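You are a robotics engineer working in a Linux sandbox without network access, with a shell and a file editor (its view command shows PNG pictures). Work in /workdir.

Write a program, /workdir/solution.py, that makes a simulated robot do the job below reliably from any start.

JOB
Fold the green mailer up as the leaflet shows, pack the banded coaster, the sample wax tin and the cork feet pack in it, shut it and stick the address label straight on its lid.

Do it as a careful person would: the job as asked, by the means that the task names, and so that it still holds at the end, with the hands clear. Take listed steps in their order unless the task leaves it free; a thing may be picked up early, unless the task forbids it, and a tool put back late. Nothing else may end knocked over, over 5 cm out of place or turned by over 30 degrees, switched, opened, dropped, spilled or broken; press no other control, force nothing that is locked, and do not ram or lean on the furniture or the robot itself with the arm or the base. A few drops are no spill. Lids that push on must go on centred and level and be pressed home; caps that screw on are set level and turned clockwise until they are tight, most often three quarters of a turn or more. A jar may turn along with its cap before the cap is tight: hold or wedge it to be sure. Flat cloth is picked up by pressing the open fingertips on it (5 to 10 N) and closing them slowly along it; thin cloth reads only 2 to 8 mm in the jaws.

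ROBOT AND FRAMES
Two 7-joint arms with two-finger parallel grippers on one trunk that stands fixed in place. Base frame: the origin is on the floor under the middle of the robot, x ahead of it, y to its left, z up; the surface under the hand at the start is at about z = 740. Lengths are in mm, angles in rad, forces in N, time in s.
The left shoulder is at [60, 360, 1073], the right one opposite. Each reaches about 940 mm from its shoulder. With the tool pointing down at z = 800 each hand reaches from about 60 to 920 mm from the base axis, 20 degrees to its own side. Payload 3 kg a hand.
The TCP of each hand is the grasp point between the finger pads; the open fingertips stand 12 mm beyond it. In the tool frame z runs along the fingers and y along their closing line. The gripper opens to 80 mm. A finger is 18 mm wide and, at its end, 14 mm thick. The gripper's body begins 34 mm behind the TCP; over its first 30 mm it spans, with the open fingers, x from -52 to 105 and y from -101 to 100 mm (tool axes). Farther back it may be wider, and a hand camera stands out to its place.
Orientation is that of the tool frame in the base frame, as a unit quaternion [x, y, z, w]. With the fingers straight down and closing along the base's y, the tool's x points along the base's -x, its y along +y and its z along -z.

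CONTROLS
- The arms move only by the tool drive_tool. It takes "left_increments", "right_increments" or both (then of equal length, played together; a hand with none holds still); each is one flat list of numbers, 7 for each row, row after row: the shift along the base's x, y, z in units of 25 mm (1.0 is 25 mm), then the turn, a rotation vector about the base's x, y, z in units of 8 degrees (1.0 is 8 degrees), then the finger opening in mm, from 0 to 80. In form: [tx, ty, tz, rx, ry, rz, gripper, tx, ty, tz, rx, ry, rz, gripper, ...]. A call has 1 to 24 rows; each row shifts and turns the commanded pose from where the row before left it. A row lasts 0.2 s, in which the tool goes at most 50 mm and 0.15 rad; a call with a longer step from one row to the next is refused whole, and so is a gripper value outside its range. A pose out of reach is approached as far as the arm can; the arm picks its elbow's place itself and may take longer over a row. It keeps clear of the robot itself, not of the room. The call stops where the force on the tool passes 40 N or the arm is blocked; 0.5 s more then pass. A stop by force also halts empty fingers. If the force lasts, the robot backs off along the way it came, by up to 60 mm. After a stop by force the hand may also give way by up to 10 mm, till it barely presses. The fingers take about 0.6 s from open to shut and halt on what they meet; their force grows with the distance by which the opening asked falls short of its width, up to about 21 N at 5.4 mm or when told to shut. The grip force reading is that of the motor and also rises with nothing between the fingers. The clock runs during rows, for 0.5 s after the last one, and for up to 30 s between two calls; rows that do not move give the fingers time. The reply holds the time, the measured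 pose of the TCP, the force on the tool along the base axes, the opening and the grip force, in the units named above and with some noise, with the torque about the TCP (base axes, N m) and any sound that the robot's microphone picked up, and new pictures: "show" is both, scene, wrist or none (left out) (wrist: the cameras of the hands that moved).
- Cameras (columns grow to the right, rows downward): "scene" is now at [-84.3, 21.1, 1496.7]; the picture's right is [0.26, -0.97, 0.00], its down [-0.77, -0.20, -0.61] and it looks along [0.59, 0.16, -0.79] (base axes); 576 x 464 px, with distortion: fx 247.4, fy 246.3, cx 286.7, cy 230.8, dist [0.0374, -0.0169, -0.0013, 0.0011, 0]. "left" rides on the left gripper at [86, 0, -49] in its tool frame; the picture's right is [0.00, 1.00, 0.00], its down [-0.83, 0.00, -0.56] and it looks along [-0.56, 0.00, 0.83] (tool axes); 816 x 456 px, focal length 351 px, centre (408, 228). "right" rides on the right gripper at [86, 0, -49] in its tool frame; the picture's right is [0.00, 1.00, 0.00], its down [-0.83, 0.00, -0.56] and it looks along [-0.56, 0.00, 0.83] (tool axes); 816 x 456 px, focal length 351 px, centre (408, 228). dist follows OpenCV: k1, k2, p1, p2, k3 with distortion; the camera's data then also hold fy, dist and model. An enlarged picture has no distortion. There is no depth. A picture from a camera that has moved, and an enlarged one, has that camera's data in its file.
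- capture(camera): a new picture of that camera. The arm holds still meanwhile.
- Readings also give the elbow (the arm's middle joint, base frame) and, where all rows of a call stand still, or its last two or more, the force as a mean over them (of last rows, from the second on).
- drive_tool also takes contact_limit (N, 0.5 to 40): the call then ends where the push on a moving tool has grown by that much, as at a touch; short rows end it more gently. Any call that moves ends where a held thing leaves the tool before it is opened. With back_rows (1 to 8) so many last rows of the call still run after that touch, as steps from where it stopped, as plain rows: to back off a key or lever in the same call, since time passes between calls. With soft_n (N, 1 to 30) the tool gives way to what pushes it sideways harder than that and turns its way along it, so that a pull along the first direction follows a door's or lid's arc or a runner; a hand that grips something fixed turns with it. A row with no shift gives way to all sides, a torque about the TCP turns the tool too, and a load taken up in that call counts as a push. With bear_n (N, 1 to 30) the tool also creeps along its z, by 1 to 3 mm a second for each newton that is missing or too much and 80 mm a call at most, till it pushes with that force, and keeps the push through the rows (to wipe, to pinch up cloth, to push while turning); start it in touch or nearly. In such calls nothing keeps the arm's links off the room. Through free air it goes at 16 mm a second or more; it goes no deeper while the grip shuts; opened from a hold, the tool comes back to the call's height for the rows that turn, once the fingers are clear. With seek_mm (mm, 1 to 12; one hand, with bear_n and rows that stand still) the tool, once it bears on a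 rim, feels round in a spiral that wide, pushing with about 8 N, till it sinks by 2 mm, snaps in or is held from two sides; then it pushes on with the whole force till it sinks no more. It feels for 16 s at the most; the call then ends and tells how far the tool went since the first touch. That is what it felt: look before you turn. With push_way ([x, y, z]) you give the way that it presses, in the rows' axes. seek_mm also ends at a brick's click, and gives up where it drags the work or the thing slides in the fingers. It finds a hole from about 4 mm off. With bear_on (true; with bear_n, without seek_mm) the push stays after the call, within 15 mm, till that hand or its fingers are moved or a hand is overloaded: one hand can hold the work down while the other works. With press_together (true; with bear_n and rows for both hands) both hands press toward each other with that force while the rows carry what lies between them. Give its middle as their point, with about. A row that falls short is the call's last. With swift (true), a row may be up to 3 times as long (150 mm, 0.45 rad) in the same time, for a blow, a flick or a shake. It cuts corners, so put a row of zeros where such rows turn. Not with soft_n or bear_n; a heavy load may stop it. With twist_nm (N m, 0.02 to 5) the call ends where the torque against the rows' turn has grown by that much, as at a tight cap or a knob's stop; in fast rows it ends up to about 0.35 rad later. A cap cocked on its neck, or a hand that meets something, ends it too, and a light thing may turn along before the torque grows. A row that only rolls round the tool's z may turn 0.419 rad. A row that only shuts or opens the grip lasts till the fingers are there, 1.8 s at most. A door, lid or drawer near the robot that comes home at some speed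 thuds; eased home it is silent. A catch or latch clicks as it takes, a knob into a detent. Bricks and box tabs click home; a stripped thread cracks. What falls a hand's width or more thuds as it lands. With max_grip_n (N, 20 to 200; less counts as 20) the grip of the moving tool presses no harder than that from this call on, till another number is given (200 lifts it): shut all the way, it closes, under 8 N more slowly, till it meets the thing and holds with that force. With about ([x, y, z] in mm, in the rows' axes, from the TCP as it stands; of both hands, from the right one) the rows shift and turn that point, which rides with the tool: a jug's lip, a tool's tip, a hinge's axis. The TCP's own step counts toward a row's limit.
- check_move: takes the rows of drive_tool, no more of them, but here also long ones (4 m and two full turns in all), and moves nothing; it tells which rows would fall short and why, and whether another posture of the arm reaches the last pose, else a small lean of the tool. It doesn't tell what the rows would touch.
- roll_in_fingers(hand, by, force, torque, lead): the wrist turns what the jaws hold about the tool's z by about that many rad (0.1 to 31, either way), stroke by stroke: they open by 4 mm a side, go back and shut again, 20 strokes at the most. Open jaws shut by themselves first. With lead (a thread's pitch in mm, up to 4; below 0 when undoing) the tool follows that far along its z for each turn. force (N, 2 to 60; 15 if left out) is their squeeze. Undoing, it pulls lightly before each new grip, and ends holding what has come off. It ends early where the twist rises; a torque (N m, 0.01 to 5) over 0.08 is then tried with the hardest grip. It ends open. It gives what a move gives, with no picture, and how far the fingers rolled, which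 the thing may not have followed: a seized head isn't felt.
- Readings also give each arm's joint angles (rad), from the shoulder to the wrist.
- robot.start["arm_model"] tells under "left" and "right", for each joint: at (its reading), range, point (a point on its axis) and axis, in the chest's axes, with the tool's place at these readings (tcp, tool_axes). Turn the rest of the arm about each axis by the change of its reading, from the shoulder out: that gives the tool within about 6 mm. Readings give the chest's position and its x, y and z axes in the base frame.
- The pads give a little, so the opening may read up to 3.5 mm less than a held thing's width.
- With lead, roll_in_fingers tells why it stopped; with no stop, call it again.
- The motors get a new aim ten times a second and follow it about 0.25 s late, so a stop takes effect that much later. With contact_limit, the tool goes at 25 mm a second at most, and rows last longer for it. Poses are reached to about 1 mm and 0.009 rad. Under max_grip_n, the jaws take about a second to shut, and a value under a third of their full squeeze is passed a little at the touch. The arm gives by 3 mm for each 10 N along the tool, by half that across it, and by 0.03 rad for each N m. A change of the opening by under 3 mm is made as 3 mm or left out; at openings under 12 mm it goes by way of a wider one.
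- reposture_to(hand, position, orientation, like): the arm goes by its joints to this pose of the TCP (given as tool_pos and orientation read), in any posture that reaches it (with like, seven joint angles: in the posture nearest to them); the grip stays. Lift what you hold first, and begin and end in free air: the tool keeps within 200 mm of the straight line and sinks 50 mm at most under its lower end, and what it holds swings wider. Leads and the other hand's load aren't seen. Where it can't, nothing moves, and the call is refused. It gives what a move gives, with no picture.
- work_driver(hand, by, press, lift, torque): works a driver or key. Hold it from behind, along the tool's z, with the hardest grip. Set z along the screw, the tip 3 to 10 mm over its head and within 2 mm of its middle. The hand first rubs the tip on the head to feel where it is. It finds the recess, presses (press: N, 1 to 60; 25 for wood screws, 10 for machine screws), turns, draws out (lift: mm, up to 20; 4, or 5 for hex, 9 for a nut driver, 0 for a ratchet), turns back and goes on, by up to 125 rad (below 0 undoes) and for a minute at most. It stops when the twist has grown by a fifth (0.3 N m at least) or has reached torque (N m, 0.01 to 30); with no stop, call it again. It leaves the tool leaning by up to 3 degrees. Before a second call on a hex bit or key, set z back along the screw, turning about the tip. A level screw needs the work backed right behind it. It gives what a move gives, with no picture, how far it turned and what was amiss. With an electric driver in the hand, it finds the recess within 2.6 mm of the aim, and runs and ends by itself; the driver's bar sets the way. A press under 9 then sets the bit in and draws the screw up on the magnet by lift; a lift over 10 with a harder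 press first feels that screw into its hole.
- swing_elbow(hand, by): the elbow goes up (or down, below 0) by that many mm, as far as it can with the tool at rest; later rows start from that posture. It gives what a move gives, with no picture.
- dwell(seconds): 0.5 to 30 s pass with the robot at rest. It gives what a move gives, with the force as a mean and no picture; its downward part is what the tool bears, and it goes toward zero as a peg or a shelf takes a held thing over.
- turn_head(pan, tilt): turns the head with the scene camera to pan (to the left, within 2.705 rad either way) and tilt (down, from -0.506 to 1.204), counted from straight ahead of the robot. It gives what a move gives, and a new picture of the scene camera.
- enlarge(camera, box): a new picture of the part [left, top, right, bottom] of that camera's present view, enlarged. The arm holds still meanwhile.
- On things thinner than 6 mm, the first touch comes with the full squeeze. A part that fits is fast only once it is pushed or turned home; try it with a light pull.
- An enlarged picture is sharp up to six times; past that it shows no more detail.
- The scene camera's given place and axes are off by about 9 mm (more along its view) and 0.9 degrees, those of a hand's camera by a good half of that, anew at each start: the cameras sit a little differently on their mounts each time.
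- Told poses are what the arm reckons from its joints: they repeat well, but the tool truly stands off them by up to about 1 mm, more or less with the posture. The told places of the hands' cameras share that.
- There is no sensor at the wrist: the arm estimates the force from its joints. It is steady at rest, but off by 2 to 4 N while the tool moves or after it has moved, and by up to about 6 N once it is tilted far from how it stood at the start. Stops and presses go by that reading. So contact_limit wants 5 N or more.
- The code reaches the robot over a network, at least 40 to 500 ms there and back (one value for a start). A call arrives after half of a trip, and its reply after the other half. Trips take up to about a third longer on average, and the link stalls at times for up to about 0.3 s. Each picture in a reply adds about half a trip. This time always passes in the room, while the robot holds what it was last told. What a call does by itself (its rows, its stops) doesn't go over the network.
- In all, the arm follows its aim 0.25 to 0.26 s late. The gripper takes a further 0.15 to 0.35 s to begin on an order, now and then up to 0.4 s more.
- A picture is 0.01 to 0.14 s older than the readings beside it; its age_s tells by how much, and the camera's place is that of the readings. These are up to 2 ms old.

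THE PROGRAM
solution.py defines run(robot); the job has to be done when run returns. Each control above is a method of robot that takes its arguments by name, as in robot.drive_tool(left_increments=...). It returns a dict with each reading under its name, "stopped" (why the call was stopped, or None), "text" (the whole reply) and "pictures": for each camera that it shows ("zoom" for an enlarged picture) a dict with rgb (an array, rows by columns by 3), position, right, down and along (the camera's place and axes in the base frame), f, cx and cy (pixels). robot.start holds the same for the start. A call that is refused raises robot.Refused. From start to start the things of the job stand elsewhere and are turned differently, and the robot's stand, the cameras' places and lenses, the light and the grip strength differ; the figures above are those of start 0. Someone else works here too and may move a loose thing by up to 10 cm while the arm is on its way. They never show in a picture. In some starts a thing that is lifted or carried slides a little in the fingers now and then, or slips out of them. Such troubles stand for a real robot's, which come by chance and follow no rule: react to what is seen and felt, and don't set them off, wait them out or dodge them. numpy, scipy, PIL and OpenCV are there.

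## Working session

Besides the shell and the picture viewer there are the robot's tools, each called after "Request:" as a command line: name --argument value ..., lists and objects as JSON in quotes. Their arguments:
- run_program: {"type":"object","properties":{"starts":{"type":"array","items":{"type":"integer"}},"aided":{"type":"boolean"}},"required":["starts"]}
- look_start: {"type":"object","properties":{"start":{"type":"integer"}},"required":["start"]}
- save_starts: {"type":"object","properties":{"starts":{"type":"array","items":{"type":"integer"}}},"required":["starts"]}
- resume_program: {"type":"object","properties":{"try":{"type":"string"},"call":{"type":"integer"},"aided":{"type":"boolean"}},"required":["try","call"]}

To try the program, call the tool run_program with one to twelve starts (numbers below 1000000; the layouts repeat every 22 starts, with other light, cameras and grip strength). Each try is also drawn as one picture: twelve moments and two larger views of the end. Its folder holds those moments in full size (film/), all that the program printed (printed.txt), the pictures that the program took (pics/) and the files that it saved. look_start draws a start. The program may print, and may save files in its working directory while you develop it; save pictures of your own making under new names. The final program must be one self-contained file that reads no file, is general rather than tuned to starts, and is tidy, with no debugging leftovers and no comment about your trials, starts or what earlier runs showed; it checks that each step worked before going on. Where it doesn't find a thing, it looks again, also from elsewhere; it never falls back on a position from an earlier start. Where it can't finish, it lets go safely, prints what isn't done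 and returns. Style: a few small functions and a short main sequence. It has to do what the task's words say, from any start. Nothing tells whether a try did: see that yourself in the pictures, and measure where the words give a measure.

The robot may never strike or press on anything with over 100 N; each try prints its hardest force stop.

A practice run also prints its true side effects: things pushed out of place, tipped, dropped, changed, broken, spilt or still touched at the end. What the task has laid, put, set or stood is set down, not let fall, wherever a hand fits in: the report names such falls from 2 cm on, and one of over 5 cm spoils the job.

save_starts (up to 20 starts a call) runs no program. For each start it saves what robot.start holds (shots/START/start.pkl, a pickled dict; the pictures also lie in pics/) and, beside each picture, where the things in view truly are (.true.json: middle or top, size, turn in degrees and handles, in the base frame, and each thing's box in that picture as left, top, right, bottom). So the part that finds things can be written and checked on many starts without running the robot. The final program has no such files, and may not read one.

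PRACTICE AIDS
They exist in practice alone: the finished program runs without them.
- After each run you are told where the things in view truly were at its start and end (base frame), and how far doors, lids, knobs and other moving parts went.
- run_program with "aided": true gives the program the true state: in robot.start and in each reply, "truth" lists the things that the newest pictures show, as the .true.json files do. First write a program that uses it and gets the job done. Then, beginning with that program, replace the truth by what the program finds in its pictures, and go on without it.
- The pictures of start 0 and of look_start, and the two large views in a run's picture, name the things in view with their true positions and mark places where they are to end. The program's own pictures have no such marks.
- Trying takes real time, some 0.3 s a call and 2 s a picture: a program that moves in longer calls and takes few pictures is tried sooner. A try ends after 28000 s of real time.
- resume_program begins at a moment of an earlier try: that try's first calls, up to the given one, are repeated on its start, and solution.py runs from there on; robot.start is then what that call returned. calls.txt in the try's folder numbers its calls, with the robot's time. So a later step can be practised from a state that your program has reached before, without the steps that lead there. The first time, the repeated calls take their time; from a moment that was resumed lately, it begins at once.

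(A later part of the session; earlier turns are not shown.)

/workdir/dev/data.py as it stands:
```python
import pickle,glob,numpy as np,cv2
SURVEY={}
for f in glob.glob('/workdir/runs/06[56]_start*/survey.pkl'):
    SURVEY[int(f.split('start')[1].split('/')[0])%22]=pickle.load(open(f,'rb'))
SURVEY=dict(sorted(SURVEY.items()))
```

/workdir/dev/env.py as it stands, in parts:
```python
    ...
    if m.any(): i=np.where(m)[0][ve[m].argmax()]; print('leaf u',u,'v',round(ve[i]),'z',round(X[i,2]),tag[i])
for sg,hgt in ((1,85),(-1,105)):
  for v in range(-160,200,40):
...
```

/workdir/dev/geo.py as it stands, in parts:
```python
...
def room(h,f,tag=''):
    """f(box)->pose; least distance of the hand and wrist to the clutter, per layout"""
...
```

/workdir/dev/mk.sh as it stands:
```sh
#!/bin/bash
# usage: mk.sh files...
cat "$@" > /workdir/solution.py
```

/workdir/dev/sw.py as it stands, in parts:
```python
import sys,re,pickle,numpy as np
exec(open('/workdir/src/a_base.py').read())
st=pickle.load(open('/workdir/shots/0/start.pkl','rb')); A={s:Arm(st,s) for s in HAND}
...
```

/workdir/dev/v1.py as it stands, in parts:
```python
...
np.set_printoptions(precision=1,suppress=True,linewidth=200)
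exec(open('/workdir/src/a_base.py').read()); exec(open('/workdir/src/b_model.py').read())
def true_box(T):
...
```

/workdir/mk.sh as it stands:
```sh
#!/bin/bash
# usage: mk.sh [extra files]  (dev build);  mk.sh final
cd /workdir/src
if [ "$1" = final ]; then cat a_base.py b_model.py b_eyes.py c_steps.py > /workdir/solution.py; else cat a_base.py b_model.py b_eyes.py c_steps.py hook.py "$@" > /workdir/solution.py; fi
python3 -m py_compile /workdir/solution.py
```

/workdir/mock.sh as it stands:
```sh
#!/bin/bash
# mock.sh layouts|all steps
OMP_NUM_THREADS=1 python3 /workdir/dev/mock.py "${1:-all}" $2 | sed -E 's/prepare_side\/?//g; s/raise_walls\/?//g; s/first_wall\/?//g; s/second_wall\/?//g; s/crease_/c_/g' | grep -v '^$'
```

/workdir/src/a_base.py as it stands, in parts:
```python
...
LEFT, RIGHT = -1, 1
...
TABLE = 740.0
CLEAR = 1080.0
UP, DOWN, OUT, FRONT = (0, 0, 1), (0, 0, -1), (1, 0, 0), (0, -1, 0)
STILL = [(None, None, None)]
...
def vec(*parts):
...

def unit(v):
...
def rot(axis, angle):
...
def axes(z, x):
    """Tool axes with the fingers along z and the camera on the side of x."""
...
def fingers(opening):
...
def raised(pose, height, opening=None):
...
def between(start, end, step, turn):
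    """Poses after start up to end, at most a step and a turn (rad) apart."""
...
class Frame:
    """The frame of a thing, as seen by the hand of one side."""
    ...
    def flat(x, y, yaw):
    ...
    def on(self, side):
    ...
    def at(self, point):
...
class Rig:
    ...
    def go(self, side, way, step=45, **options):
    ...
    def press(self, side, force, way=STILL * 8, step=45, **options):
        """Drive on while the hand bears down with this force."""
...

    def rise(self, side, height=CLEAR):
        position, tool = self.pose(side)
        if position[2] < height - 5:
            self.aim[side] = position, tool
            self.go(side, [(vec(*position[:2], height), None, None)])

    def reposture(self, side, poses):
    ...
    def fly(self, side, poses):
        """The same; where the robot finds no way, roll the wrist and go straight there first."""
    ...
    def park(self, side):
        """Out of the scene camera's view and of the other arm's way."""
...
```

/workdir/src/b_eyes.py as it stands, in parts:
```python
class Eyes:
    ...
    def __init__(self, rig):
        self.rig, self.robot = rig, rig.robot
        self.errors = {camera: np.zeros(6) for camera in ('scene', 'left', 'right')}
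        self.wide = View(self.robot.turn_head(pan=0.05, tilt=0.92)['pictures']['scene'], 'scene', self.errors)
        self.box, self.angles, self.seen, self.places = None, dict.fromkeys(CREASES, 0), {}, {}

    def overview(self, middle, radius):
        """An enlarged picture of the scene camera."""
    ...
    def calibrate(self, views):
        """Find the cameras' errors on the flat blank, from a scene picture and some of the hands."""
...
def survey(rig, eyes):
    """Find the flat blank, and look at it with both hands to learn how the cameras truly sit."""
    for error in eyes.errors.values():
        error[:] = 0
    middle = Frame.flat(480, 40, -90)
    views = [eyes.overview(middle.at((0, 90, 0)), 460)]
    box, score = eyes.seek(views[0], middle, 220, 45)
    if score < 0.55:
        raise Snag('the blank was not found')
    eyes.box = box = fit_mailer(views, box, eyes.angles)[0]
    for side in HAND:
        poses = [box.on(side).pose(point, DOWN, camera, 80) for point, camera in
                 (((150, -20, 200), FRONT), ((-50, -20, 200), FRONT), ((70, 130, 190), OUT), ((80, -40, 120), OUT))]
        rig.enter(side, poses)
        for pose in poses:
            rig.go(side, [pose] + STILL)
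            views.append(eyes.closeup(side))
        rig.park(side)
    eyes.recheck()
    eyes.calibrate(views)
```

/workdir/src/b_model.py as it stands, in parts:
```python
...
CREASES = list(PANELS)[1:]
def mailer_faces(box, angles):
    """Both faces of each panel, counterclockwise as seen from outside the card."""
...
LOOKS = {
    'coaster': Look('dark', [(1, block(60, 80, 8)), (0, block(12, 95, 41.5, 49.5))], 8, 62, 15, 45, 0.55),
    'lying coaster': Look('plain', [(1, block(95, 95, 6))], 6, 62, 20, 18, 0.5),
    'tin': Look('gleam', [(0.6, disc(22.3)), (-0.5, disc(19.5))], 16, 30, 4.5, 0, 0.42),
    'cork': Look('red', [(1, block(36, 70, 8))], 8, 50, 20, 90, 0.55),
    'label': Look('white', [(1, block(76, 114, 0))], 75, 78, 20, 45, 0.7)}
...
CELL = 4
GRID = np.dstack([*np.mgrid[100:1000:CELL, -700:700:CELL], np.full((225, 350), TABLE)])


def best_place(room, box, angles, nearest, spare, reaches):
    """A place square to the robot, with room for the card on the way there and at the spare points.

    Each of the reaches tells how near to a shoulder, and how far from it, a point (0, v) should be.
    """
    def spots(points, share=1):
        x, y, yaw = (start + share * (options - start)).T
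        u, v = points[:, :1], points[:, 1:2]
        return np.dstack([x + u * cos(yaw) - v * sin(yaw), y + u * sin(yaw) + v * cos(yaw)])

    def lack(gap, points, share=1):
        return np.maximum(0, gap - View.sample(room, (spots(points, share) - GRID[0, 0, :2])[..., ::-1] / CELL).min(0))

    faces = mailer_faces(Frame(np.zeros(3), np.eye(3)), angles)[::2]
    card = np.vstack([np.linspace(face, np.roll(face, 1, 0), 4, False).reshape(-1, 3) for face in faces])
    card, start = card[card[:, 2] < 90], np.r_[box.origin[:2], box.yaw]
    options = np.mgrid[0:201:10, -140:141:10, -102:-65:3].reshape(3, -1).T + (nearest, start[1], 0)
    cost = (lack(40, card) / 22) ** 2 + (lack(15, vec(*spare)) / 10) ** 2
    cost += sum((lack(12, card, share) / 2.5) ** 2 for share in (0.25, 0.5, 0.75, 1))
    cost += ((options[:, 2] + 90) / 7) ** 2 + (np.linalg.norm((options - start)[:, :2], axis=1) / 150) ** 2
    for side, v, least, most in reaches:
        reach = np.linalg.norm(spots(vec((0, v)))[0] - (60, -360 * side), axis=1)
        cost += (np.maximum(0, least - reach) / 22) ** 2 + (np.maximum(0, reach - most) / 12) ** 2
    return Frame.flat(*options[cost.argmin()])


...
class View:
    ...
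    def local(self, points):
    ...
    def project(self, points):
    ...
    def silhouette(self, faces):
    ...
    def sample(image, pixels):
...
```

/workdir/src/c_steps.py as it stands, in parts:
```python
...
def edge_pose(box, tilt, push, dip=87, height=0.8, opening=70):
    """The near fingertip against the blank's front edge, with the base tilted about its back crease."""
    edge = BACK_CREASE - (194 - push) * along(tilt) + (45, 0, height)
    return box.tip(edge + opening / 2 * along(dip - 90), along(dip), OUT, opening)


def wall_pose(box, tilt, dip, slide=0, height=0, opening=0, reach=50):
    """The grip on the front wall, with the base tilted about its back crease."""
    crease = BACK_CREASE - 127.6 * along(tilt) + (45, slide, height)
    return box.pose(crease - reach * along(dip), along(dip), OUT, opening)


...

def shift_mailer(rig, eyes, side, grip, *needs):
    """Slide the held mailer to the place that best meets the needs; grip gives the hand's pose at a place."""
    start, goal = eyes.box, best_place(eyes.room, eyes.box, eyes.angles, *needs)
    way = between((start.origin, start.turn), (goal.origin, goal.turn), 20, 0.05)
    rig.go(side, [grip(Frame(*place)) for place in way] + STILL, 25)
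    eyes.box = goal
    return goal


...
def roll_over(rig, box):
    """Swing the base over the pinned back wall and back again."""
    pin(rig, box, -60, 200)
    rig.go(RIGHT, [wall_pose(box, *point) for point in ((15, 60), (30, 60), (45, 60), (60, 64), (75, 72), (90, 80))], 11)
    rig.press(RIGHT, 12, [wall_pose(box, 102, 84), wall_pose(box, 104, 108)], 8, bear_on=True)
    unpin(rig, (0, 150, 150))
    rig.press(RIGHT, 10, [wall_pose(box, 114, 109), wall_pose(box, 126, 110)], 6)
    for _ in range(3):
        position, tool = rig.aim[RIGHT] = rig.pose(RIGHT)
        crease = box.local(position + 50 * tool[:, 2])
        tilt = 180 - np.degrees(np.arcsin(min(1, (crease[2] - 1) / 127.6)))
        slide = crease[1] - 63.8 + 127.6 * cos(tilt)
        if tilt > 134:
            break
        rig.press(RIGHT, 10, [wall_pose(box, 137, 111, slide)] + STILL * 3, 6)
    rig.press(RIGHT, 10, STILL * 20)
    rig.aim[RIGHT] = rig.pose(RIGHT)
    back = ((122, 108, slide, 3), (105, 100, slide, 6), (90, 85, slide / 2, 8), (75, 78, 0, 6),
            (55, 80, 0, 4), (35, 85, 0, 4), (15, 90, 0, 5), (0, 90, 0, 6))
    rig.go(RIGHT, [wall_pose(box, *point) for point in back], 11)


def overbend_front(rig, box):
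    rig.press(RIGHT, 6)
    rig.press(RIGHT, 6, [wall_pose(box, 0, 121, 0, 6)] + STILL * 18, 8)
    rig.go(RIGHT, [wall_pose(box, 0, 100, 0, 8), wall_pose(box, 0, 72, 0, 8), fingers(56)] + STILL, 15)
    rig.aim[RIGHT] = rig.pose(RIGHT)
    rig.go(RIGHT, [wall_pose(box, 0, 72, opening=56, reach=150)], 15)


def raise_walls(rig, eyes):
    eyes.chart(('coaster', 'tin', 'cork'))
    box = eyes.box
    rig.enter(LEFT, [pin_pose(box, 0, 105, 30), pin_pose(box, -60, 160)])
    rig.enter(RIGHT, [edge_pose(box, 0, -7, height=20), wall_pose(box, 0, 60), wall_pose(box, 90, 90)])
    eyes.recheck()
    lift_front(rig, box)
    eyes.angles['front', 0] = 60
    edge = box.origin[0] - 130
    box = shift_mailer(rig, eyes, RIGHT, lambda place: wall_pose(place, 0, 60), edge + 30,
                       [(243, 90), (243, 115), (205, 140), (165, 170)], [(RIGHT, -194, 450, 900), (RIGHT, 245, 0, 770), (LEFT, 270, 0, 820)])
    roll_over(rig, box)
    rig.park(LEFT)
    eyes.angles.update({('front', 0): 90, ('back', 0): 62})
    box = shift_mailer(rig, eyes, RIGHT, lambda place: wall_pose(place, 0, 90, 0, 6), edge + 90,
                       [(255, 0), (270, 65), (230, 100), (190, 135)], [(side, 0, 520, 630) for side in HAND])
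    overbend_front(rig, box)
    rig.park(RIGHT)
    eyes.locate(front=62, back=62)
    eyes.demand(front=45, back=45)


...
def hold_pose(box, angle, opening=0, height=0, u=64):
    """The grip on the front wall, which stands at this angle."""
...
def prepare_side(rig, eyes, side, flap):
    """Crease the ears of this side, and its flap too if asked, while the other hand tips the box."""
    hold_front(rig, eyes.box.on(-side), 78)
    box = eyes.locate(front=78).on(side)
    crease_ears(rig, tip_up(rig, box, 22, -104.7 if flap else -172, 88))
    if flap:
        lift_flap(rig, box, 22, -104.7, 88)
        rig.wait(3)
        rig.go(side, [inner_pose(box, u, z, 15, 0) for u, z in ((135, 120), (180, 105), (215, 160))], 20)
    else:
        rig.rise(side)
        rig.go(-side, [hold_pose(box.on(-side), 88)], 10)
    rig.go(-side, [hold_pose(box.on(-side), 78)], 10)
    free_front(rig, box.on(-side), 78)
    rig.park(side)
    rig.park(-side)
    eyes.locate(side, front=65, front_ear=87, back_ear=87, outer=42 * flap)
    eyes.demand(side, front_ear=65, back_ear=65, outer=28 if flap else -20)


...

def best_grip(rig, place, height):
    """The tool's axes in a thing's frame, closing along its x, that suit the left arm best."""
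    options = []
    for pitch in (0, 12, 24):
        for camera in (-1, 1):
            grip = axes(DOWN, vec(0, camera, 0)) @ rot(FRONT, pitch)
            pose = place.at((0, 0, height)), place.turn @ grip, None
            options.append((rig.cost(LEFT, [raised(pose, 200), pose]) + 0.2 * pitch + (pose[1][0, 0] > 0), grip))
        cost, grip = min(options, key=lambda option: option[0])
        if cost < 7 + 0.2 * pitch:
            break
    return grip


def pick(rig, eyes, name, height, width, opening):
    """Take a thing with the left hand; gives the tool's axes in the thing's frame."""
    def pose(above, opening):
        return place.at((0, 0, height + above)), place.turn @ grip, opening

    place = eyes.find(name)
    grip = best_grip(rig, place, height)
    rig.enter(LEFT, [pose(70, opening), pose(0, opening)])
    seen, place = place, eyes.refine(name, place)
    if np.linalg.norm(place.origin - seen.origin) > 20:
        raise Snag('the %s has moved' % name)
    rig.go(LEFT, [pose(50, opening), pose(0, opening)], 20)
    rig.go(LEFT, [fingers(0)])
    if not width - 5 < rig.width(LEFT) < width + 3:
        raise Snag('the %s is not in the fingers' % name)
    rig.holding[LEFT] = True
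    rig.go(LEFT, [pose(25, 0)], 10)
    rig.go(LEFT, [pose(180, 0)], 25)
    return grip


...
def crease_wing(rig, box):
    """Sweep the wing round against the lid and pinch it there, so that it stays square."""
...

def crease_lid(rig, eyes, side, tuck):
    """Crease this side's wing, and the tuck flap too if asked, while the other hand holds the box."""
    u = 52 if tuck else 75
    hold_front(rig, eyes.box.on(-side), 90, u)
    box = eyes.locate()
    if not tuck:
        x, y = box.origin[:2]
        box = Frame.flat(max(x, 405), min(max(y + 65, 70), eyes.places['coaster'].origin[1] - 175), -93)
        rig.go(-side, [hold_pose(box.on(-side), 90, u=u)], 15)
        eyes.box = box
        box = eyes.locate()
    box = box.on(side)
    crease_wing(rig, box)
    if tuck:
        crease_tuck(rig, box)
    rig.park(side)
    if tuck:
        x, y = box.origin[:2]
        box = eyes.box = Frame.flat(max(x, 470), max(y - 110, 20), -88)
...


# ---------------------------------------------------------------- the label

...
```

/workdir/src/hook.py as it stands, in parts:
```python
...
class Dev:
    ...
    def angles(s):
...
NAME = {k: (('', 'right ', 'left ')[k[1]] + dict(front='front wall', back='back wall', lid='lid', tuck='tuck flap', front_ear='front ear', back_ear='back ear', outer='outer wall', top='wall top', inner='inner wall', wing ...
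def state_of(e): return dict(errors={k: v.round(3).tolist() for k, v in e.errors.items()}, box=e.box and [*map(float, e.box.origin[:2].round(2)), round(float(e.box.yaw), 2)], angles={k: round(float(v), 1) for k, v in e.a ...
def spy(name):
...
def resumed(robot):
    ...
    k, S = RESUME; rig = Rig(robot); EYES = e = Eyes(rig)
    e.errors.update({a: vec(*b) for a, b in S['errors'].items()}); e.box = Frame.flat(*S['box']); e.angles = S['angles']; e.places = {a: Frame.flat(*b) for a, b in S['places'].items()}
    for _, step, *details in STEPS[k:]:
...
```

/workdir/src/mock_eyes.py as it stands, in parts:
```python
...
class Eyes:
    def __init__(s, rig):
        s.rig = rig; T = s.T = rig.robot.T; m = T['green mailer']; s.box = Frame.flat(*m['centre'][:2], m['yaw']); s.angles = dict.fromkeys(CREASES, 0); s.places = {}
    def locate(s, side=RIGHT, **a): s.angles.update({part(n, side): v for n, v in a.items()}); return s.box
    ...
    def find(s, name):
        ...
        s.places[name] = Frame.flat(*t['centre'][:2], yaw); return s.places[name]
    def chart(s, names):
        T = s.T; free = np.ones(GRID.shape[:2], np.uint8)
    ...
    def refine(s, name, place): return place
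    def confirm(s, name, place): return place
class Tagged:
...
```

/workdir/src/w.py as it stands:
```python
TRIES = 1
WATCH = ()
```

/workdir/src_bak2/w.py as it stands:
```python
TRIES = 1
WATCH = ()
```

```bash
cd /workdir; python3 - <<'E'
s=open('src/c_steps.py').read()
a=s.index('    rig.press(RIGHT, 10, [wall_pose(box, 114'); b=s.index('def overbend_front')
s=s[:a]+'''    rig.press(RIGHT, 10, [wall_pose(box, *point) for point in ((114, 109), (126, 110), (135, 111))], 6)
    rig.press(RIGHT, 10, STILL * 20)
    rig.aim[RIGHT] = rig.pose(RIGHT)
    back = (122, 108), (105, 100), (90, 85), (75, 78), (55, 80), (35, 85), (15, 90), (0, 90)
    rig.go(RIGHT, [wall_pose(box, *point, 4) for point in back], 11)


'''+s[b:]
s=s.replace('''def wall_pose(box, tilt, dip, slide=0, height=0, opening=0, reach=50):''','''def wall_pose(box, tilt, dip, height=0, opening=0, reach=50):''').replace("(45, slide, height)","(45, 0, height)")
s=s.replace("wall_pose(box, 0, 121, 0, 6)","wall_pose(box, 0, 121, 4)").replace("[wall_pose(box, 0, 100, 0, 8), wall_pose(box, 0, 72, 0, 8),","[wall_pose(box, 0, 100, 4), wall_pose(box, 0, 72, 4),").replace("wall_pose(place, 0, 90, 0, 6)","wall_pose(place, 0, 90, 4)")
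a=s.index('def crease_lid'); b=s.index('# ---------------------------------------------------------------- the label')
old=s[a:b]
new=old.replace("""    if not tuck:
        x, y = box.origin[:2]
        box = Frame.flat(max(x, 405), min(max(y + 65, 70), eyes.places['coaster'].origin[1] - 175), -93)
        rig.go(-side, [hold_pose(box.on(-side), 90, u=u)], 15)
        eyes.box = box
        box = eyes.locate()
""","").replace("""    if tuck:
        x, y = box.origin[:2]
        box = eyes.box = Frame.flat(max(x, 470), max(y - 110, 20), -88)
        rig.go(-side, [hold_pose(box.on(-side), 90, u=u)], 15)
""","")
s=s[:a]+new+s[b:]
open('src/c_steps.py','w').write(s)
E
python3 dev/env.py 9,10,11; ./mock.sh "(400,50,-90),(430,130,-90),(460,50,-90),(490,150,-90),(430,-30,-90),(470,-80,-90),(520,-60,-90),(560,-20,-90),(540,80,-90),(490,30,-100)" 9,10,11,12 | cut -c1-700
```

```text
L(490, 30, -90)  
leaf u 100 v 110 z 129 10.crease_lid/crease_wing:7r
leaf u 130 v 123 z 129 10.crease_lid/crease_wing:9r
leaf u 160 v 164 z 129 10.crease_lid/crease_wing:5r
leaf u 190 v 162 z 134 10.crease_lid/crease_wing:5r
leaf u 220 v 135 z 209 10.crease_lid/crease_wing:5r
leaf u 250 v 154 z 156 10.crease_lid/crease_wing:5r
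leaf u 280 v 45 z 110 10.crease_lid/crease_wing:9r
side 1 v -160 u 84 z 78 9.crease_lid:11r
side 1 v -120 u 85 z 61 9.crease_lid/hold_front:3r
side 1 v -80 u 84 z 73 9.crease_lid:11r
side 1 v -40 u 85 z 61 9.crease_lid/hold_front:3r
side 1 v 40 u 277 z 80 10.crease_lid/crease_wing:6r
side 1 v 80 u 279 z 80 10.crease_lid/crease_wing:5r
side 1 v 120 u 279 z 80 10.crease_lid/crease_wing:5r
side -1 v -160 u -62 z 100 10.crease_lid:11l
side -1 v -120 u -75 z 86 10.crease_lid/hold_front:3l
side -1 v -80 u -162 z 100 10.crease_lid/hold_front:3l
side -1 v -40 u -75 z 86 10.crease_lid/hold_front:3l
side -1 v 0 u -75 z 86 10.crease_lid/hold_front:3l
side -1 v 40 u -279 z 102 9.crease_lid/crease_wing:9l
side -1 v 80 u -279 z 102 9.crease_lid/crease_wing:9l
side -1 v 120 u -279 z 80 9.crease_lid/crease_wing:5l
L(400, 50, -90)  10.c_lid:11> l:r 294; 10.c_lid:12> l:r 287; 12.label/lay_label:13> l:r 285; 12.label/lay_label:14> l:r 264
L(430, 130, -90)  10.c_lid:11> l:r 263; 10.c_lid:12> l:r 254; 12.label/lay_label:9> l:r 286; 12.label/lay_label:10> l:r 280; 12.label/lay_label:13> l:r 252; 12.label/lay_label:14> l:r 240, l:j4 0.00, l:MISS -4
L(460, 50, -90)  12.label/lay_label:14> l:r 297
L(490, 150, -90)  10.c_lid:12> l:r 295; 12.label/lay_label:14> l:r 270
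L(430, -30, -90)  10.c_lid/c_tuck:7> r:r 283; 10.c_lid:9> r:r 299
L(470, -80, -90)  10.c_lid/c_tuck:7> r:r 281; 10.c_lid:9> r:r 291
L(520, -60, -90)  10.c_lid:9> r:sing 0.13
L(560, -20, -90)  
L(540, 80, -90)  
L(490, 30, -100)  
```

```bash
cd /workdir; python3 - <<'E'
s=open('src/b_eyes.py').read()
a=s.index('    def chart('); b=s.index('    def confirm(')
s=s[:a]+'''    def chart(self, names=()):
        """Map how far each spot of the table is from these loose things and from all that is not table."""
        view = self.overview(self.box.at((0, 70, 0)), 520)
        pixels = view.project(GRID)
        free = cv2.morphologyEx(np.uint8(view.sample(view.wood | view.green, pixels) > 0.5), cv2.MORPH_CLOSE, np.ones((3, 3)))
        hidden = cv2.dilate(view.sample(view.silhouette(mailer_faces(self.box, self.angles)), pixels), np.ones((5, 5))) > 0
        free[hidden] = self.room[hidden] > 0
        free[GRID[..., 0] < self.edge + 20] = 1
        for name in names:
            spots = self.find(name).local(GRID)
            free[(abs(spots[..., :2]) < abs(LOOKS[name].layers[0][1][0][:, :2]).max(0)).all(2)] = 0
        self.room = CELL * (cv2.distanceTransform(free, cv2.DIST_L2, 5) - cv2.distanceTransform(1 - free, cv2.DIST_L2, 5))

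'''+s[b:]
s=s.replace("        self.box, self.angles, self.seen, self.places = None, dict.fromkeys(CREASES, 0), {}, {}\n","        self.box, self.angles, self.seen, self.places = None, dict.fromkeys(CREASES, 0), {}, {}\n        self.room, self.edge = np.ones(GRID.shape[:2]), None\n")
s=s.replace("    eyes.calibrate(views)\n","    eyes.calibrate(views)\n    eyes.edge = eyes.box.origin[0] - 130\n")
open('src/b_eyes.py','w').write(s)
s=open('src/c_steps.py').read()
s=s.replace('''def shift_mailer(rig, eyes, side, grip, *needs):
    """Slide the held mailer to the place that best meets the needs; grip gives the hand's pose at a place."""
    start, goal = eyes.box, best_place(eyes.room, eyes.box, eyes.angles, *needs)
    way = between((start.origin, start.turn), (goal.origin, goal.turn), 20, 0.05)
    rig.go(side, [grip(Frame(*place)) for place in way] + STILL, 25)
    eyes.box = goal
    return goal
''','''def shift_mailer(rig, eyes, side, needs):
    """Slide the mailer, which this hand holds, to the place that best meets the needs."""
    start, goal = eyes.box, best_place(eyes.room, eyes.edge, eyes.box, eyes.angles, needs)
    position, tool = rig.aim[side]
    rig.go(side, [(origin + turn @ start.local(position), turn @ start.turn.T @ tool, None) for origin, turn in
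                  between((start.origin, start.turn), (goal.origin, goal.turn), 20, 0.05)] + STILL, 25)
    eyes.box = goal
    return goal
''')
a=s.index("    edge = box.origin[0] - 130"); b=s.index("    overbend_front(rig, box)\n")
s=s[:a]+'''    roll_over(rig, shift_mailer(rig, eyes, RIGHT, ROLLING))
    rig.park(LEFT)
    eyes.angles.update({('front', 0): 90, ('back', 0): 62})
    box = shift_mailer(rig, eyes, RIGHT, WALLING)
'''+s[b:]
s=s.replace("""    box = eyes.locate()
    box = box.on(side)
    crease_wing(rig, box)""","""    if not tuck:
        eyes.locate()
        shift_mailer(rig, eyes, -side, CREASING)
    box = eyes.locate().on(side)
    crease_wing(rig, box)""").replace("""    rig.park(side)
    rig.go(-side, [fingers(36)] + STILL)
""","""    rig.park(side)
    if tuck:
        box = shift_mailer(rig, eyes, -side, SHUTTING)
    rig.go(-side, [fingers(36)] + STILL)
""").replace("""    u = 52 if tuck else 75
""","""    if not tuck:
        eyes.chart()
    u = 52 if tuck else 75
""")
open('src/c_steps.py','w').write(s)
s=open('src/b_model.py').read()
s=s.replace('''def best_place(room, box, angles, nearest, spare, reaches):
    """A place square to the robot, with room for the card on the way there and at the spare points.

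    Each of the reaches tells how near to a shoulder, and how far from it, a point (0, v) should be.
    """
''','''def best_place(room, edge, box, angles, needs):
    """A place about square to the robot that meets the needs, with room for the card on the way there."""
''').replace("+ (nearest, start[1], 0)","+ (edge + needs.margin, start[1], 0)").replace("vec(*spare)","vec(*needs.spare)").replace("most in reaches:","most in needs.reaches:")
s=s.replace("np.full((225, 350), TABLE)])\n","""np.full((225, 350), TABLE)])

# What a piece of work asks of the mailer's place: the margin from its middle to the table's edge, spare
# points (u, v) that must be free, and how near to a side's shoulder and how far from it points (0, v) may be.
Needs = namedtuple('Needs', 'margin spare reaches')
ROLLING = Needs(30, [(243, 90), (243, 115), (205, 140), (165, 170)],
                [(RIGHT, -194, 450, 900), (RIGHT, 245, 0, 770), (LEFT, 270, 0, 800)])
WALLING = Needs(90, [(255, 0), (270, 65), (230, 100), (190, 135)], [(LEFT, 0, 520, 630), (RIGHT, 0, 520, 630)])
CREASING = Needs(80, [(150, 140), (175, 170), (225, 165), (280, 160), (285, 110), (285, 60)],
                 [(LEFT, 0, 460, 630), (RIGHT, 0, 520, 680)])
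SHUTTING = Needs(90, [(150, 100), (120, 150)], [(LEFT, 0, 540, 630), (RIGHT, 0, 540, 630)])
""")
open('src/b_model.py','w').write(s)
s=open('src/mock_eyes.py').read()
s=s.replace("def chart(s, names):","def chart(s, names=()):").replace("s.places = {}","s.places = {}; s.edge = m['centre'][0] - 130")
open('src/mock_eyes.py','w').write(s)
s=open('src/hook.py').read()
s=s.replace("def state_of(e): return dict(","def state_of(e): return dict(edge=e.edge and round(float(e.edge)), ").replace("e.angles = S['angles'];","e.angles = S['angles']; e.edge = S.get('edge') or S['box'][0] - 130;")
open('src/hook.py','w').write(s)
E
time ./mock.sh all | cut -c1-900
```

```text
L0 (419,160,-96) (469,120,-99) (419,0,-96) (429,0,-96) 3.hold_front:2> l:r 282; 3.hold_front:3> l:r 298; 3.c_ears:16> r:leaf/body 2; 3.c_ears:17> r:leaf/body 2; 3.free_front:2> l:r 284; 3.:15> l:r 285; 4.stand_walls:9> l:r 293; 6.pack_coaster/pick:7> l:r 296; 6.pack_coaster/pick:11> l:r 294; 6.pack_coaster/pick:16> l:r 294; 6.pack_coaster/pick:17> l:r 296; 10.c_lid/c_wing:5> r:feed/cam 1; 10.c_lid/c_wing:6> r:feed/cam -10, r:label/cam -11; 10.c_lid/c_wing:7> r:feed/cam -9, r:label/cam -9; 10.c_lid/c_wing:9> r:feed/cam -8, r:label/cam -8; 12.label/lay_label:11> r:feed/cam 1
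L1 (430,85,-96) (440,35,-96) (390,55,-90) (500,45,-90) 6.pack_coaster/pick:7> l:r 293; 6.pack_coaster/pick:11> l:r 291; 6.pack_coaster/pick:16> l:r 291; 6.pack_coaster/pick:17> l:r 292; 7.pack_flat/pick:7> l:r 288; 7.pack_flat/pick:11> l:r 296; 7.pack_flat/pick:16> l:r 298; 7.pack_flat/pick:17> l:r 286; 10.c_lid/c_wing:5> r:leaf/Body 9
L2 (441,44,-90) (471,34,-90) (441,54,-90) (481,24,-90) 
L3 (467,-56,-99) (507,-76,-90) (507,-56,-90) (507,-56,-90) 12.label/take_label:6> l:swing -307; 12.label/take_label:7> l:sing 0.12; 12.label/take_label:9> l:sing 0.13; 12.label/lay_label:9> l:j7 0.03
L4 (377,72,-90) (427,2,-93) (387,42,-90) (457,2,-90) 6.pack_coaster/pick:7> l:r 289; 6.pack_coaster/pick:11> l:r 288; 6.pack_coaster/pick:16> l:r 289; 6.pack_coaster/pick:17> l:r 289; 6.pack_coaster:17> l:sink -163
L5 (427,-37,-99) (487,-77,-81) (497,-77,-90) (507,-57,-90) 1.overbend_front:5> r:r 296; 10.c_lid:13> r:swing -329; 12.label/take_label:6> l:swing -351, l:sink -166; 12.label/take_label:7> l:sing 0.10; 12.label/take_label:9> l:sing 0.11
L6 (431,77,-90) (421,7,-93) (391,47,-93) (471,17,-90) 3.:8> r:r 300; 7.pack_flat/pick:7> l:r 293; 7.pack_flat/pick:17> l:r 288
L7 (399,69,-90) (489,69,-90) (469,89,-90) (509,59,-90) 
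L8 (491,-11,-93) (491,-31,-90) (481,-31,-90) (481,-21,-90) 
L9 (404,66,-90) (454,26,-90) (444,46,-90) (474,16,-90) 6.pack_coaster/pick:7> l:r 292; 6.pack_coaster/pick:11> l:r 293; 6.pack_coaster/pick:16> l:r 294; 6.pack_coaster/pick:17> l:r 292
L10 (496,-18,-93) (556,-28,-90) (546,-8,-90) (546,-8,-90) 12.label/take_label:6> l:swing -301
L11 (422,53,-90) (472,-37,-90) 
))
               ^^^^^^^^^^^^^^^^^^^
  File "solution.py", line 1192, in pack_flat
  File "solution.py", line 1145, in pick
    place = eyes.find(name)
  File "solution.py", line 313, in enter
    self.fly(side, [raised(poses[0], max(0, height - poses[0][0][2]))] + poses)
    ~~~~~~~~^^^^^^^^^^^^^^^^^^^^^^^^^^^^^^^^^^^^^^^^^^^^^^^^^^^^^^^^^^^^^^^^^^^
  File "solution.py", line 303, in fly
    raise Snag('the %s arm cannot reach its place' % HAND[side])
Snag: the left arm cannot reach its place
real	2m51.818s
user	5m12.680s
sys	0m6.521s
```

```bash
cd /workdir; python3 - <<'E'
import sys; sys.path.insert(0,'dev')
from data import *
for k,S in SURVEY.items():
    T=S['things']; print(k,*['%s(%d,%d,%d)'%(n[:4],*T[m]['centre'][:2],T[m]['yaw']) for n,m in (('coas','coaster stand'),('tin','sample wax tin'),('cork','cork feet pack'),('labe','address label'))], [int(np.hypot(T[m]['centre'][0]-60,T[m]['centre'][1]-360)) for m in ('coaster stand','sample wax tin','cork feet pack','address label')])
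E
sed -i 's/for sg,hgt in ((1,85),(-1,105)):/for sg,hgt in ((1,78),):/' dev/env.py; python3 dev/env.py 10,12 | grep side
```

```text
0 coas(320,432,-54) tin(639,539,-21) cork(426,489,-139) labe(408,-210,-100) [269, 606, 388, 667]
1 coas(322,318,-80) tin(341,425,-175) cork(503,432,126) labe(426,-325,-77) [265, 288, 448, 776]
2 coas(525,348,-113) tin(662,256,-100) cork(572,501,42) labe(445,-299,-97) [465, 610, 531, 763]
3 coas(434,243,-110) tin(462,342,-66) cork(631,312,-113) labe(555,-417,-112) [391, 402, 573, 921]
4 coas(392,388,-64) tin(553,413,11) cork(515,297,0) labe(443,-343,-120) [333, 495, 459, 800]
5 coas(553,321,-91) tin(553,146,117) cork(635,195,-90) labe(499,-471,-102) [494, 537, 598, 939]
6 coas(440,392,-77) tin(311,281,62) cork(729,258,-16) labe(445,-345,-95) [381, 263, 676, 803]
7 coas(512,380,-91) tin(748,360,-171) cork(472,540,27) labe(499,-302,-59) [452, 688, 449, 794]
8 coas(477,285,-102) tin(613,237,-112) cork(812,240,109) labe(443,-394,-124) [423, 566, 761, 845]
9 coas(400,398,-97) tin(706,224,0) cork(719,389,110) labe(516,-325,-77) [342, 660, 659, 822]
10 coas(490,275,-84) tin(720,340,175) cork(725,265,-153) labe(527,-386,-78) [438, 660, 671, 880]
11 coas(560,291,-66) tin(700,229,117) cork(837,168,-4) labe(531,-405,-114) [504, 653, 800, 898]
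side 1 v -120 u -42 z 61 10.crease_lid/hold_front:3l
side 1 v -40 u -42 z 61 10.crease_lid/hold_front:3l
side 1 v 40 u 243 z 60 10.crease_lid/crease_wing:6r
side 1 v 80 u 245 z 60 10.crease_lid/crease_wing:5r
side 1 v 120 u 245 z 60 10.crease_lid/crease_wing:5r
```

```bash
cd /workdir; python3 - <<'E'
s=open('src/a_base.py').read()
s=s.replace('''    def rise(self, side, height=CLEAR):
        position, tool = self.pose(side)
        if position[2] < height - 5:
            self.aim[side] = position, tool
            self.go(side, [(vec(*position[:2], height), None, None)])
''','''    def above(self, side, pose, height):
        """The pose brought up to this height, and nearer to the shoulder if that is out of reach."""
        position = vec(*pose[0][:2], max(height, pose[0][2]))
        wrist = position - 210 * pose[1][:, 2] - self.arms[side].points[1]
        excess = max(0, np.linalg.norm(wrist) - 765)
        return position - 1.1 * excess * unit(wrist * (1, 1, 0)), pose[1], None

    def rise(self, side, height=CLEAR):
        if self.pose(side)[0][2] < height - 5:
            self.aim[side] = self.pose(side)
            self.go(side, [self.above(side, self.aim[side], height)])
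''').replace("self.fly(side, [raised(poses[0], max(0, height - poses[0][0][2]))] + poses)","self.fly(side, [self.above(side, poses[0], height)] + poses)")
open('src/a_base.py','w').write(s)
s=open('src/c_steps.py').read()
a=s.index('def best_grip'); b=s.index('def pick')
s=s[:a]+'''def best_grip(rig, place, height):
    """The tool's axes in a thing's frame, closing along its x, that suit the left arm best."""
    options, aside = [], np.sign(place.local(rig.arms[LEFT].points[1])[0])
    for pitch, roll in ((0, 0), (12, 0), (24, 0), (0, 7), (12, 7), (12, 12)):
        for camera in (-1, 1):
            grip = rot(FRONT, -aside * roll) @ axes(DOWN, vec(0, camera, 0)) @ rot(FRONT, pitch)
            pose = place.at((0, 0, height)), place.turn @ grip, None
            cost = rig.cost(LEFT, [raised(pose, 150), pose]) + (pose[1][0, 0] > 0)
            options.append((cost + 0.2 * pitch + 0.6 * roll, grip))
        cost, grip = min(options, key=lambda option: option[0])
        if cost < 7 + 0.2 * pitch + 0.6 * roll:
            break
    return grip


'''+s[b:]
s=s.replace("        return place.at((0, 0, height + above)), place.turn @ grip, opening","        return place.at((0, 0, height + above + 20 * abs(grip[2, 1]))), place.turn @ grip, opening")
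open('src/c_steps.py','w').write(s)
s=open('src/b_model.py').read()
s=s.replace("[(150, 140), (175, 170), (225, 165), (280, 160), (285, 110), (285, 60)]","[(u, v) for u in (170, 225, 280) for v in (50, 105, 162)]")
open('src/b_model.py','w').write(s)
E
time ./mock.sh 0,11,8,1 1,6,7,8,9,10,11,12 | cut -c1-900
```

```text
L0 (419,160,-96) (469,120,-99) (429,140,-96) (479,110,-93) 6.pack_coaster/pick:7> l:r 296; 6.pack_coaster/pick:11> l:r 294; 6.pack_coaster/pick:16> l:r 294; 6.pack_coaster/pick:17> l:r 296; 10.c_lid/c_wing:5> r:leaf/body 2; 12.label/lay_label:14> l:r 279
L11 (422,53,-90) (472,-37,-90) (472,-37,-90) (492,-37,-90) 
L8 (491,-11,-93) (491,-31,-90) (491,-41,-90) (501,-41,-90) 
L1 (430,85,-96) (440,35,-96) (490,165,-90) (500,65,-93) 6.pack_coaster/pick:7> l:r 293; 6.pack_coaster/pick:11> l:r 291; 6.pack_coaster/pick:16> l:r 291; 6.pack_coaster/pick:17> l:r 292; 7.pack_flat/pick:7> l:r 288; 7.pack_flat/pick:11> l:r 296; 7.pack_flat/pick:16> l:r 298; 7.pack_flat/pick:17> l:r 286; 10.c_lid/c_wing:5> r:leaf/l7 -5; 10.c_lid/c_wing:6> r:leaf/cam 7
real	0m41.499s
user	1m10.171s
sys	0m2.482s
```

```bash
cd /workdir; python3 - <<'E'
s=open('src/b_model.py').read()
s=s.replace("[(u, v) for u in (170, 225, 280) for v in (50, 105, 162)]","[(u, v) for u in (170, 225, 280) for v in (50, 105, 162)] + [(360, 150)]")
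s=s.replace("ROLLING = Needs(30,","ROLLING = Needs(50,").replace("WALLING = Needs(90,","WALLING = Needs(100,").replace("CREASING = Needs(80,","CREASING = Needs(85,").replace("SHUTTING = Needs(90,","SHUTTING = Needs(100,").replace("np.mgrid[0:201:10,","np.mgrid[0:221:10,")
open('src/b_model.py','w').write(s)
s=open('src/b_eyes.py').read()
s=s.replace("    eyes.edge = eyes.box.origin[0] - 130\n","")
s=s.replace("        free[GRID[..., 0] < self.edge + 20] = 1\n","""        if self.edge is None:
            x, y = self.box.origin[:2]
            floor = GRID[..., 0] * (free == 0) * (GRID[..., 0] < x - 100)
            self.edge = np.clip(np.median(floor.max(0)[abs(GRID[0, :, 1] - y) < 200]), x - 200, x - 130)
        free[GRID[..., 0] < self.edge + 15] = 1
""")
open('src/b_eyes.py','w').write(s)
s=open('src/mock_eyes.py').read()
s=s.replace("s.edge = m['centre'][0] - 130","s.edge = min(m['centre'][0] - 130, T['mailer leaflet']['centre'][0] - 375)")
open('src/mock_eyes.py','w').write(s)
s=open('src/hook.py').read()
s=s.replace("e.edge = S.get('edge') or S['box'][0] - 130;","e.edge = S.get('edge');")
open('src/hook.py','w').write(s)
E
cat > src/t.py <<'E'
WATCH = ('shift_mailer',)
E
./mk.sh w.py t.py; time ./mock.sh 0,1,4,6 1,9,10,11 | cut -c1-900
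```

```text
L0 (417,160,-96) (467,120,-99) (432,140,-96) (487,110,-96) 10.c_lid/c_wing:5> r:leaf/body -1
L1 (435,105,-93) (445,35,-96) (430,85,-99) (495,65,-93) 10.c_lid/c_wing:5> r:leaf/body 4
L4 (377,72,-90) (427,2,-93) (392,42,-90) (457,12,-90) 
L6 (431,77,-90) (421,7,-93) (386,27,-90) (471,37,-90) 10.c_lid/c_wing:5> r:leaf/body 7
real	0m23.272s
user	0m40.388s
sys	0m2.566s
```

```bash
cd /workdir; sed -i 's/for v in (50, 105, 162)\]/for v in (50, 110, 174)]/' src/b_model.py; ./mk.sh w.py t.py
```

```text
(no output)
```

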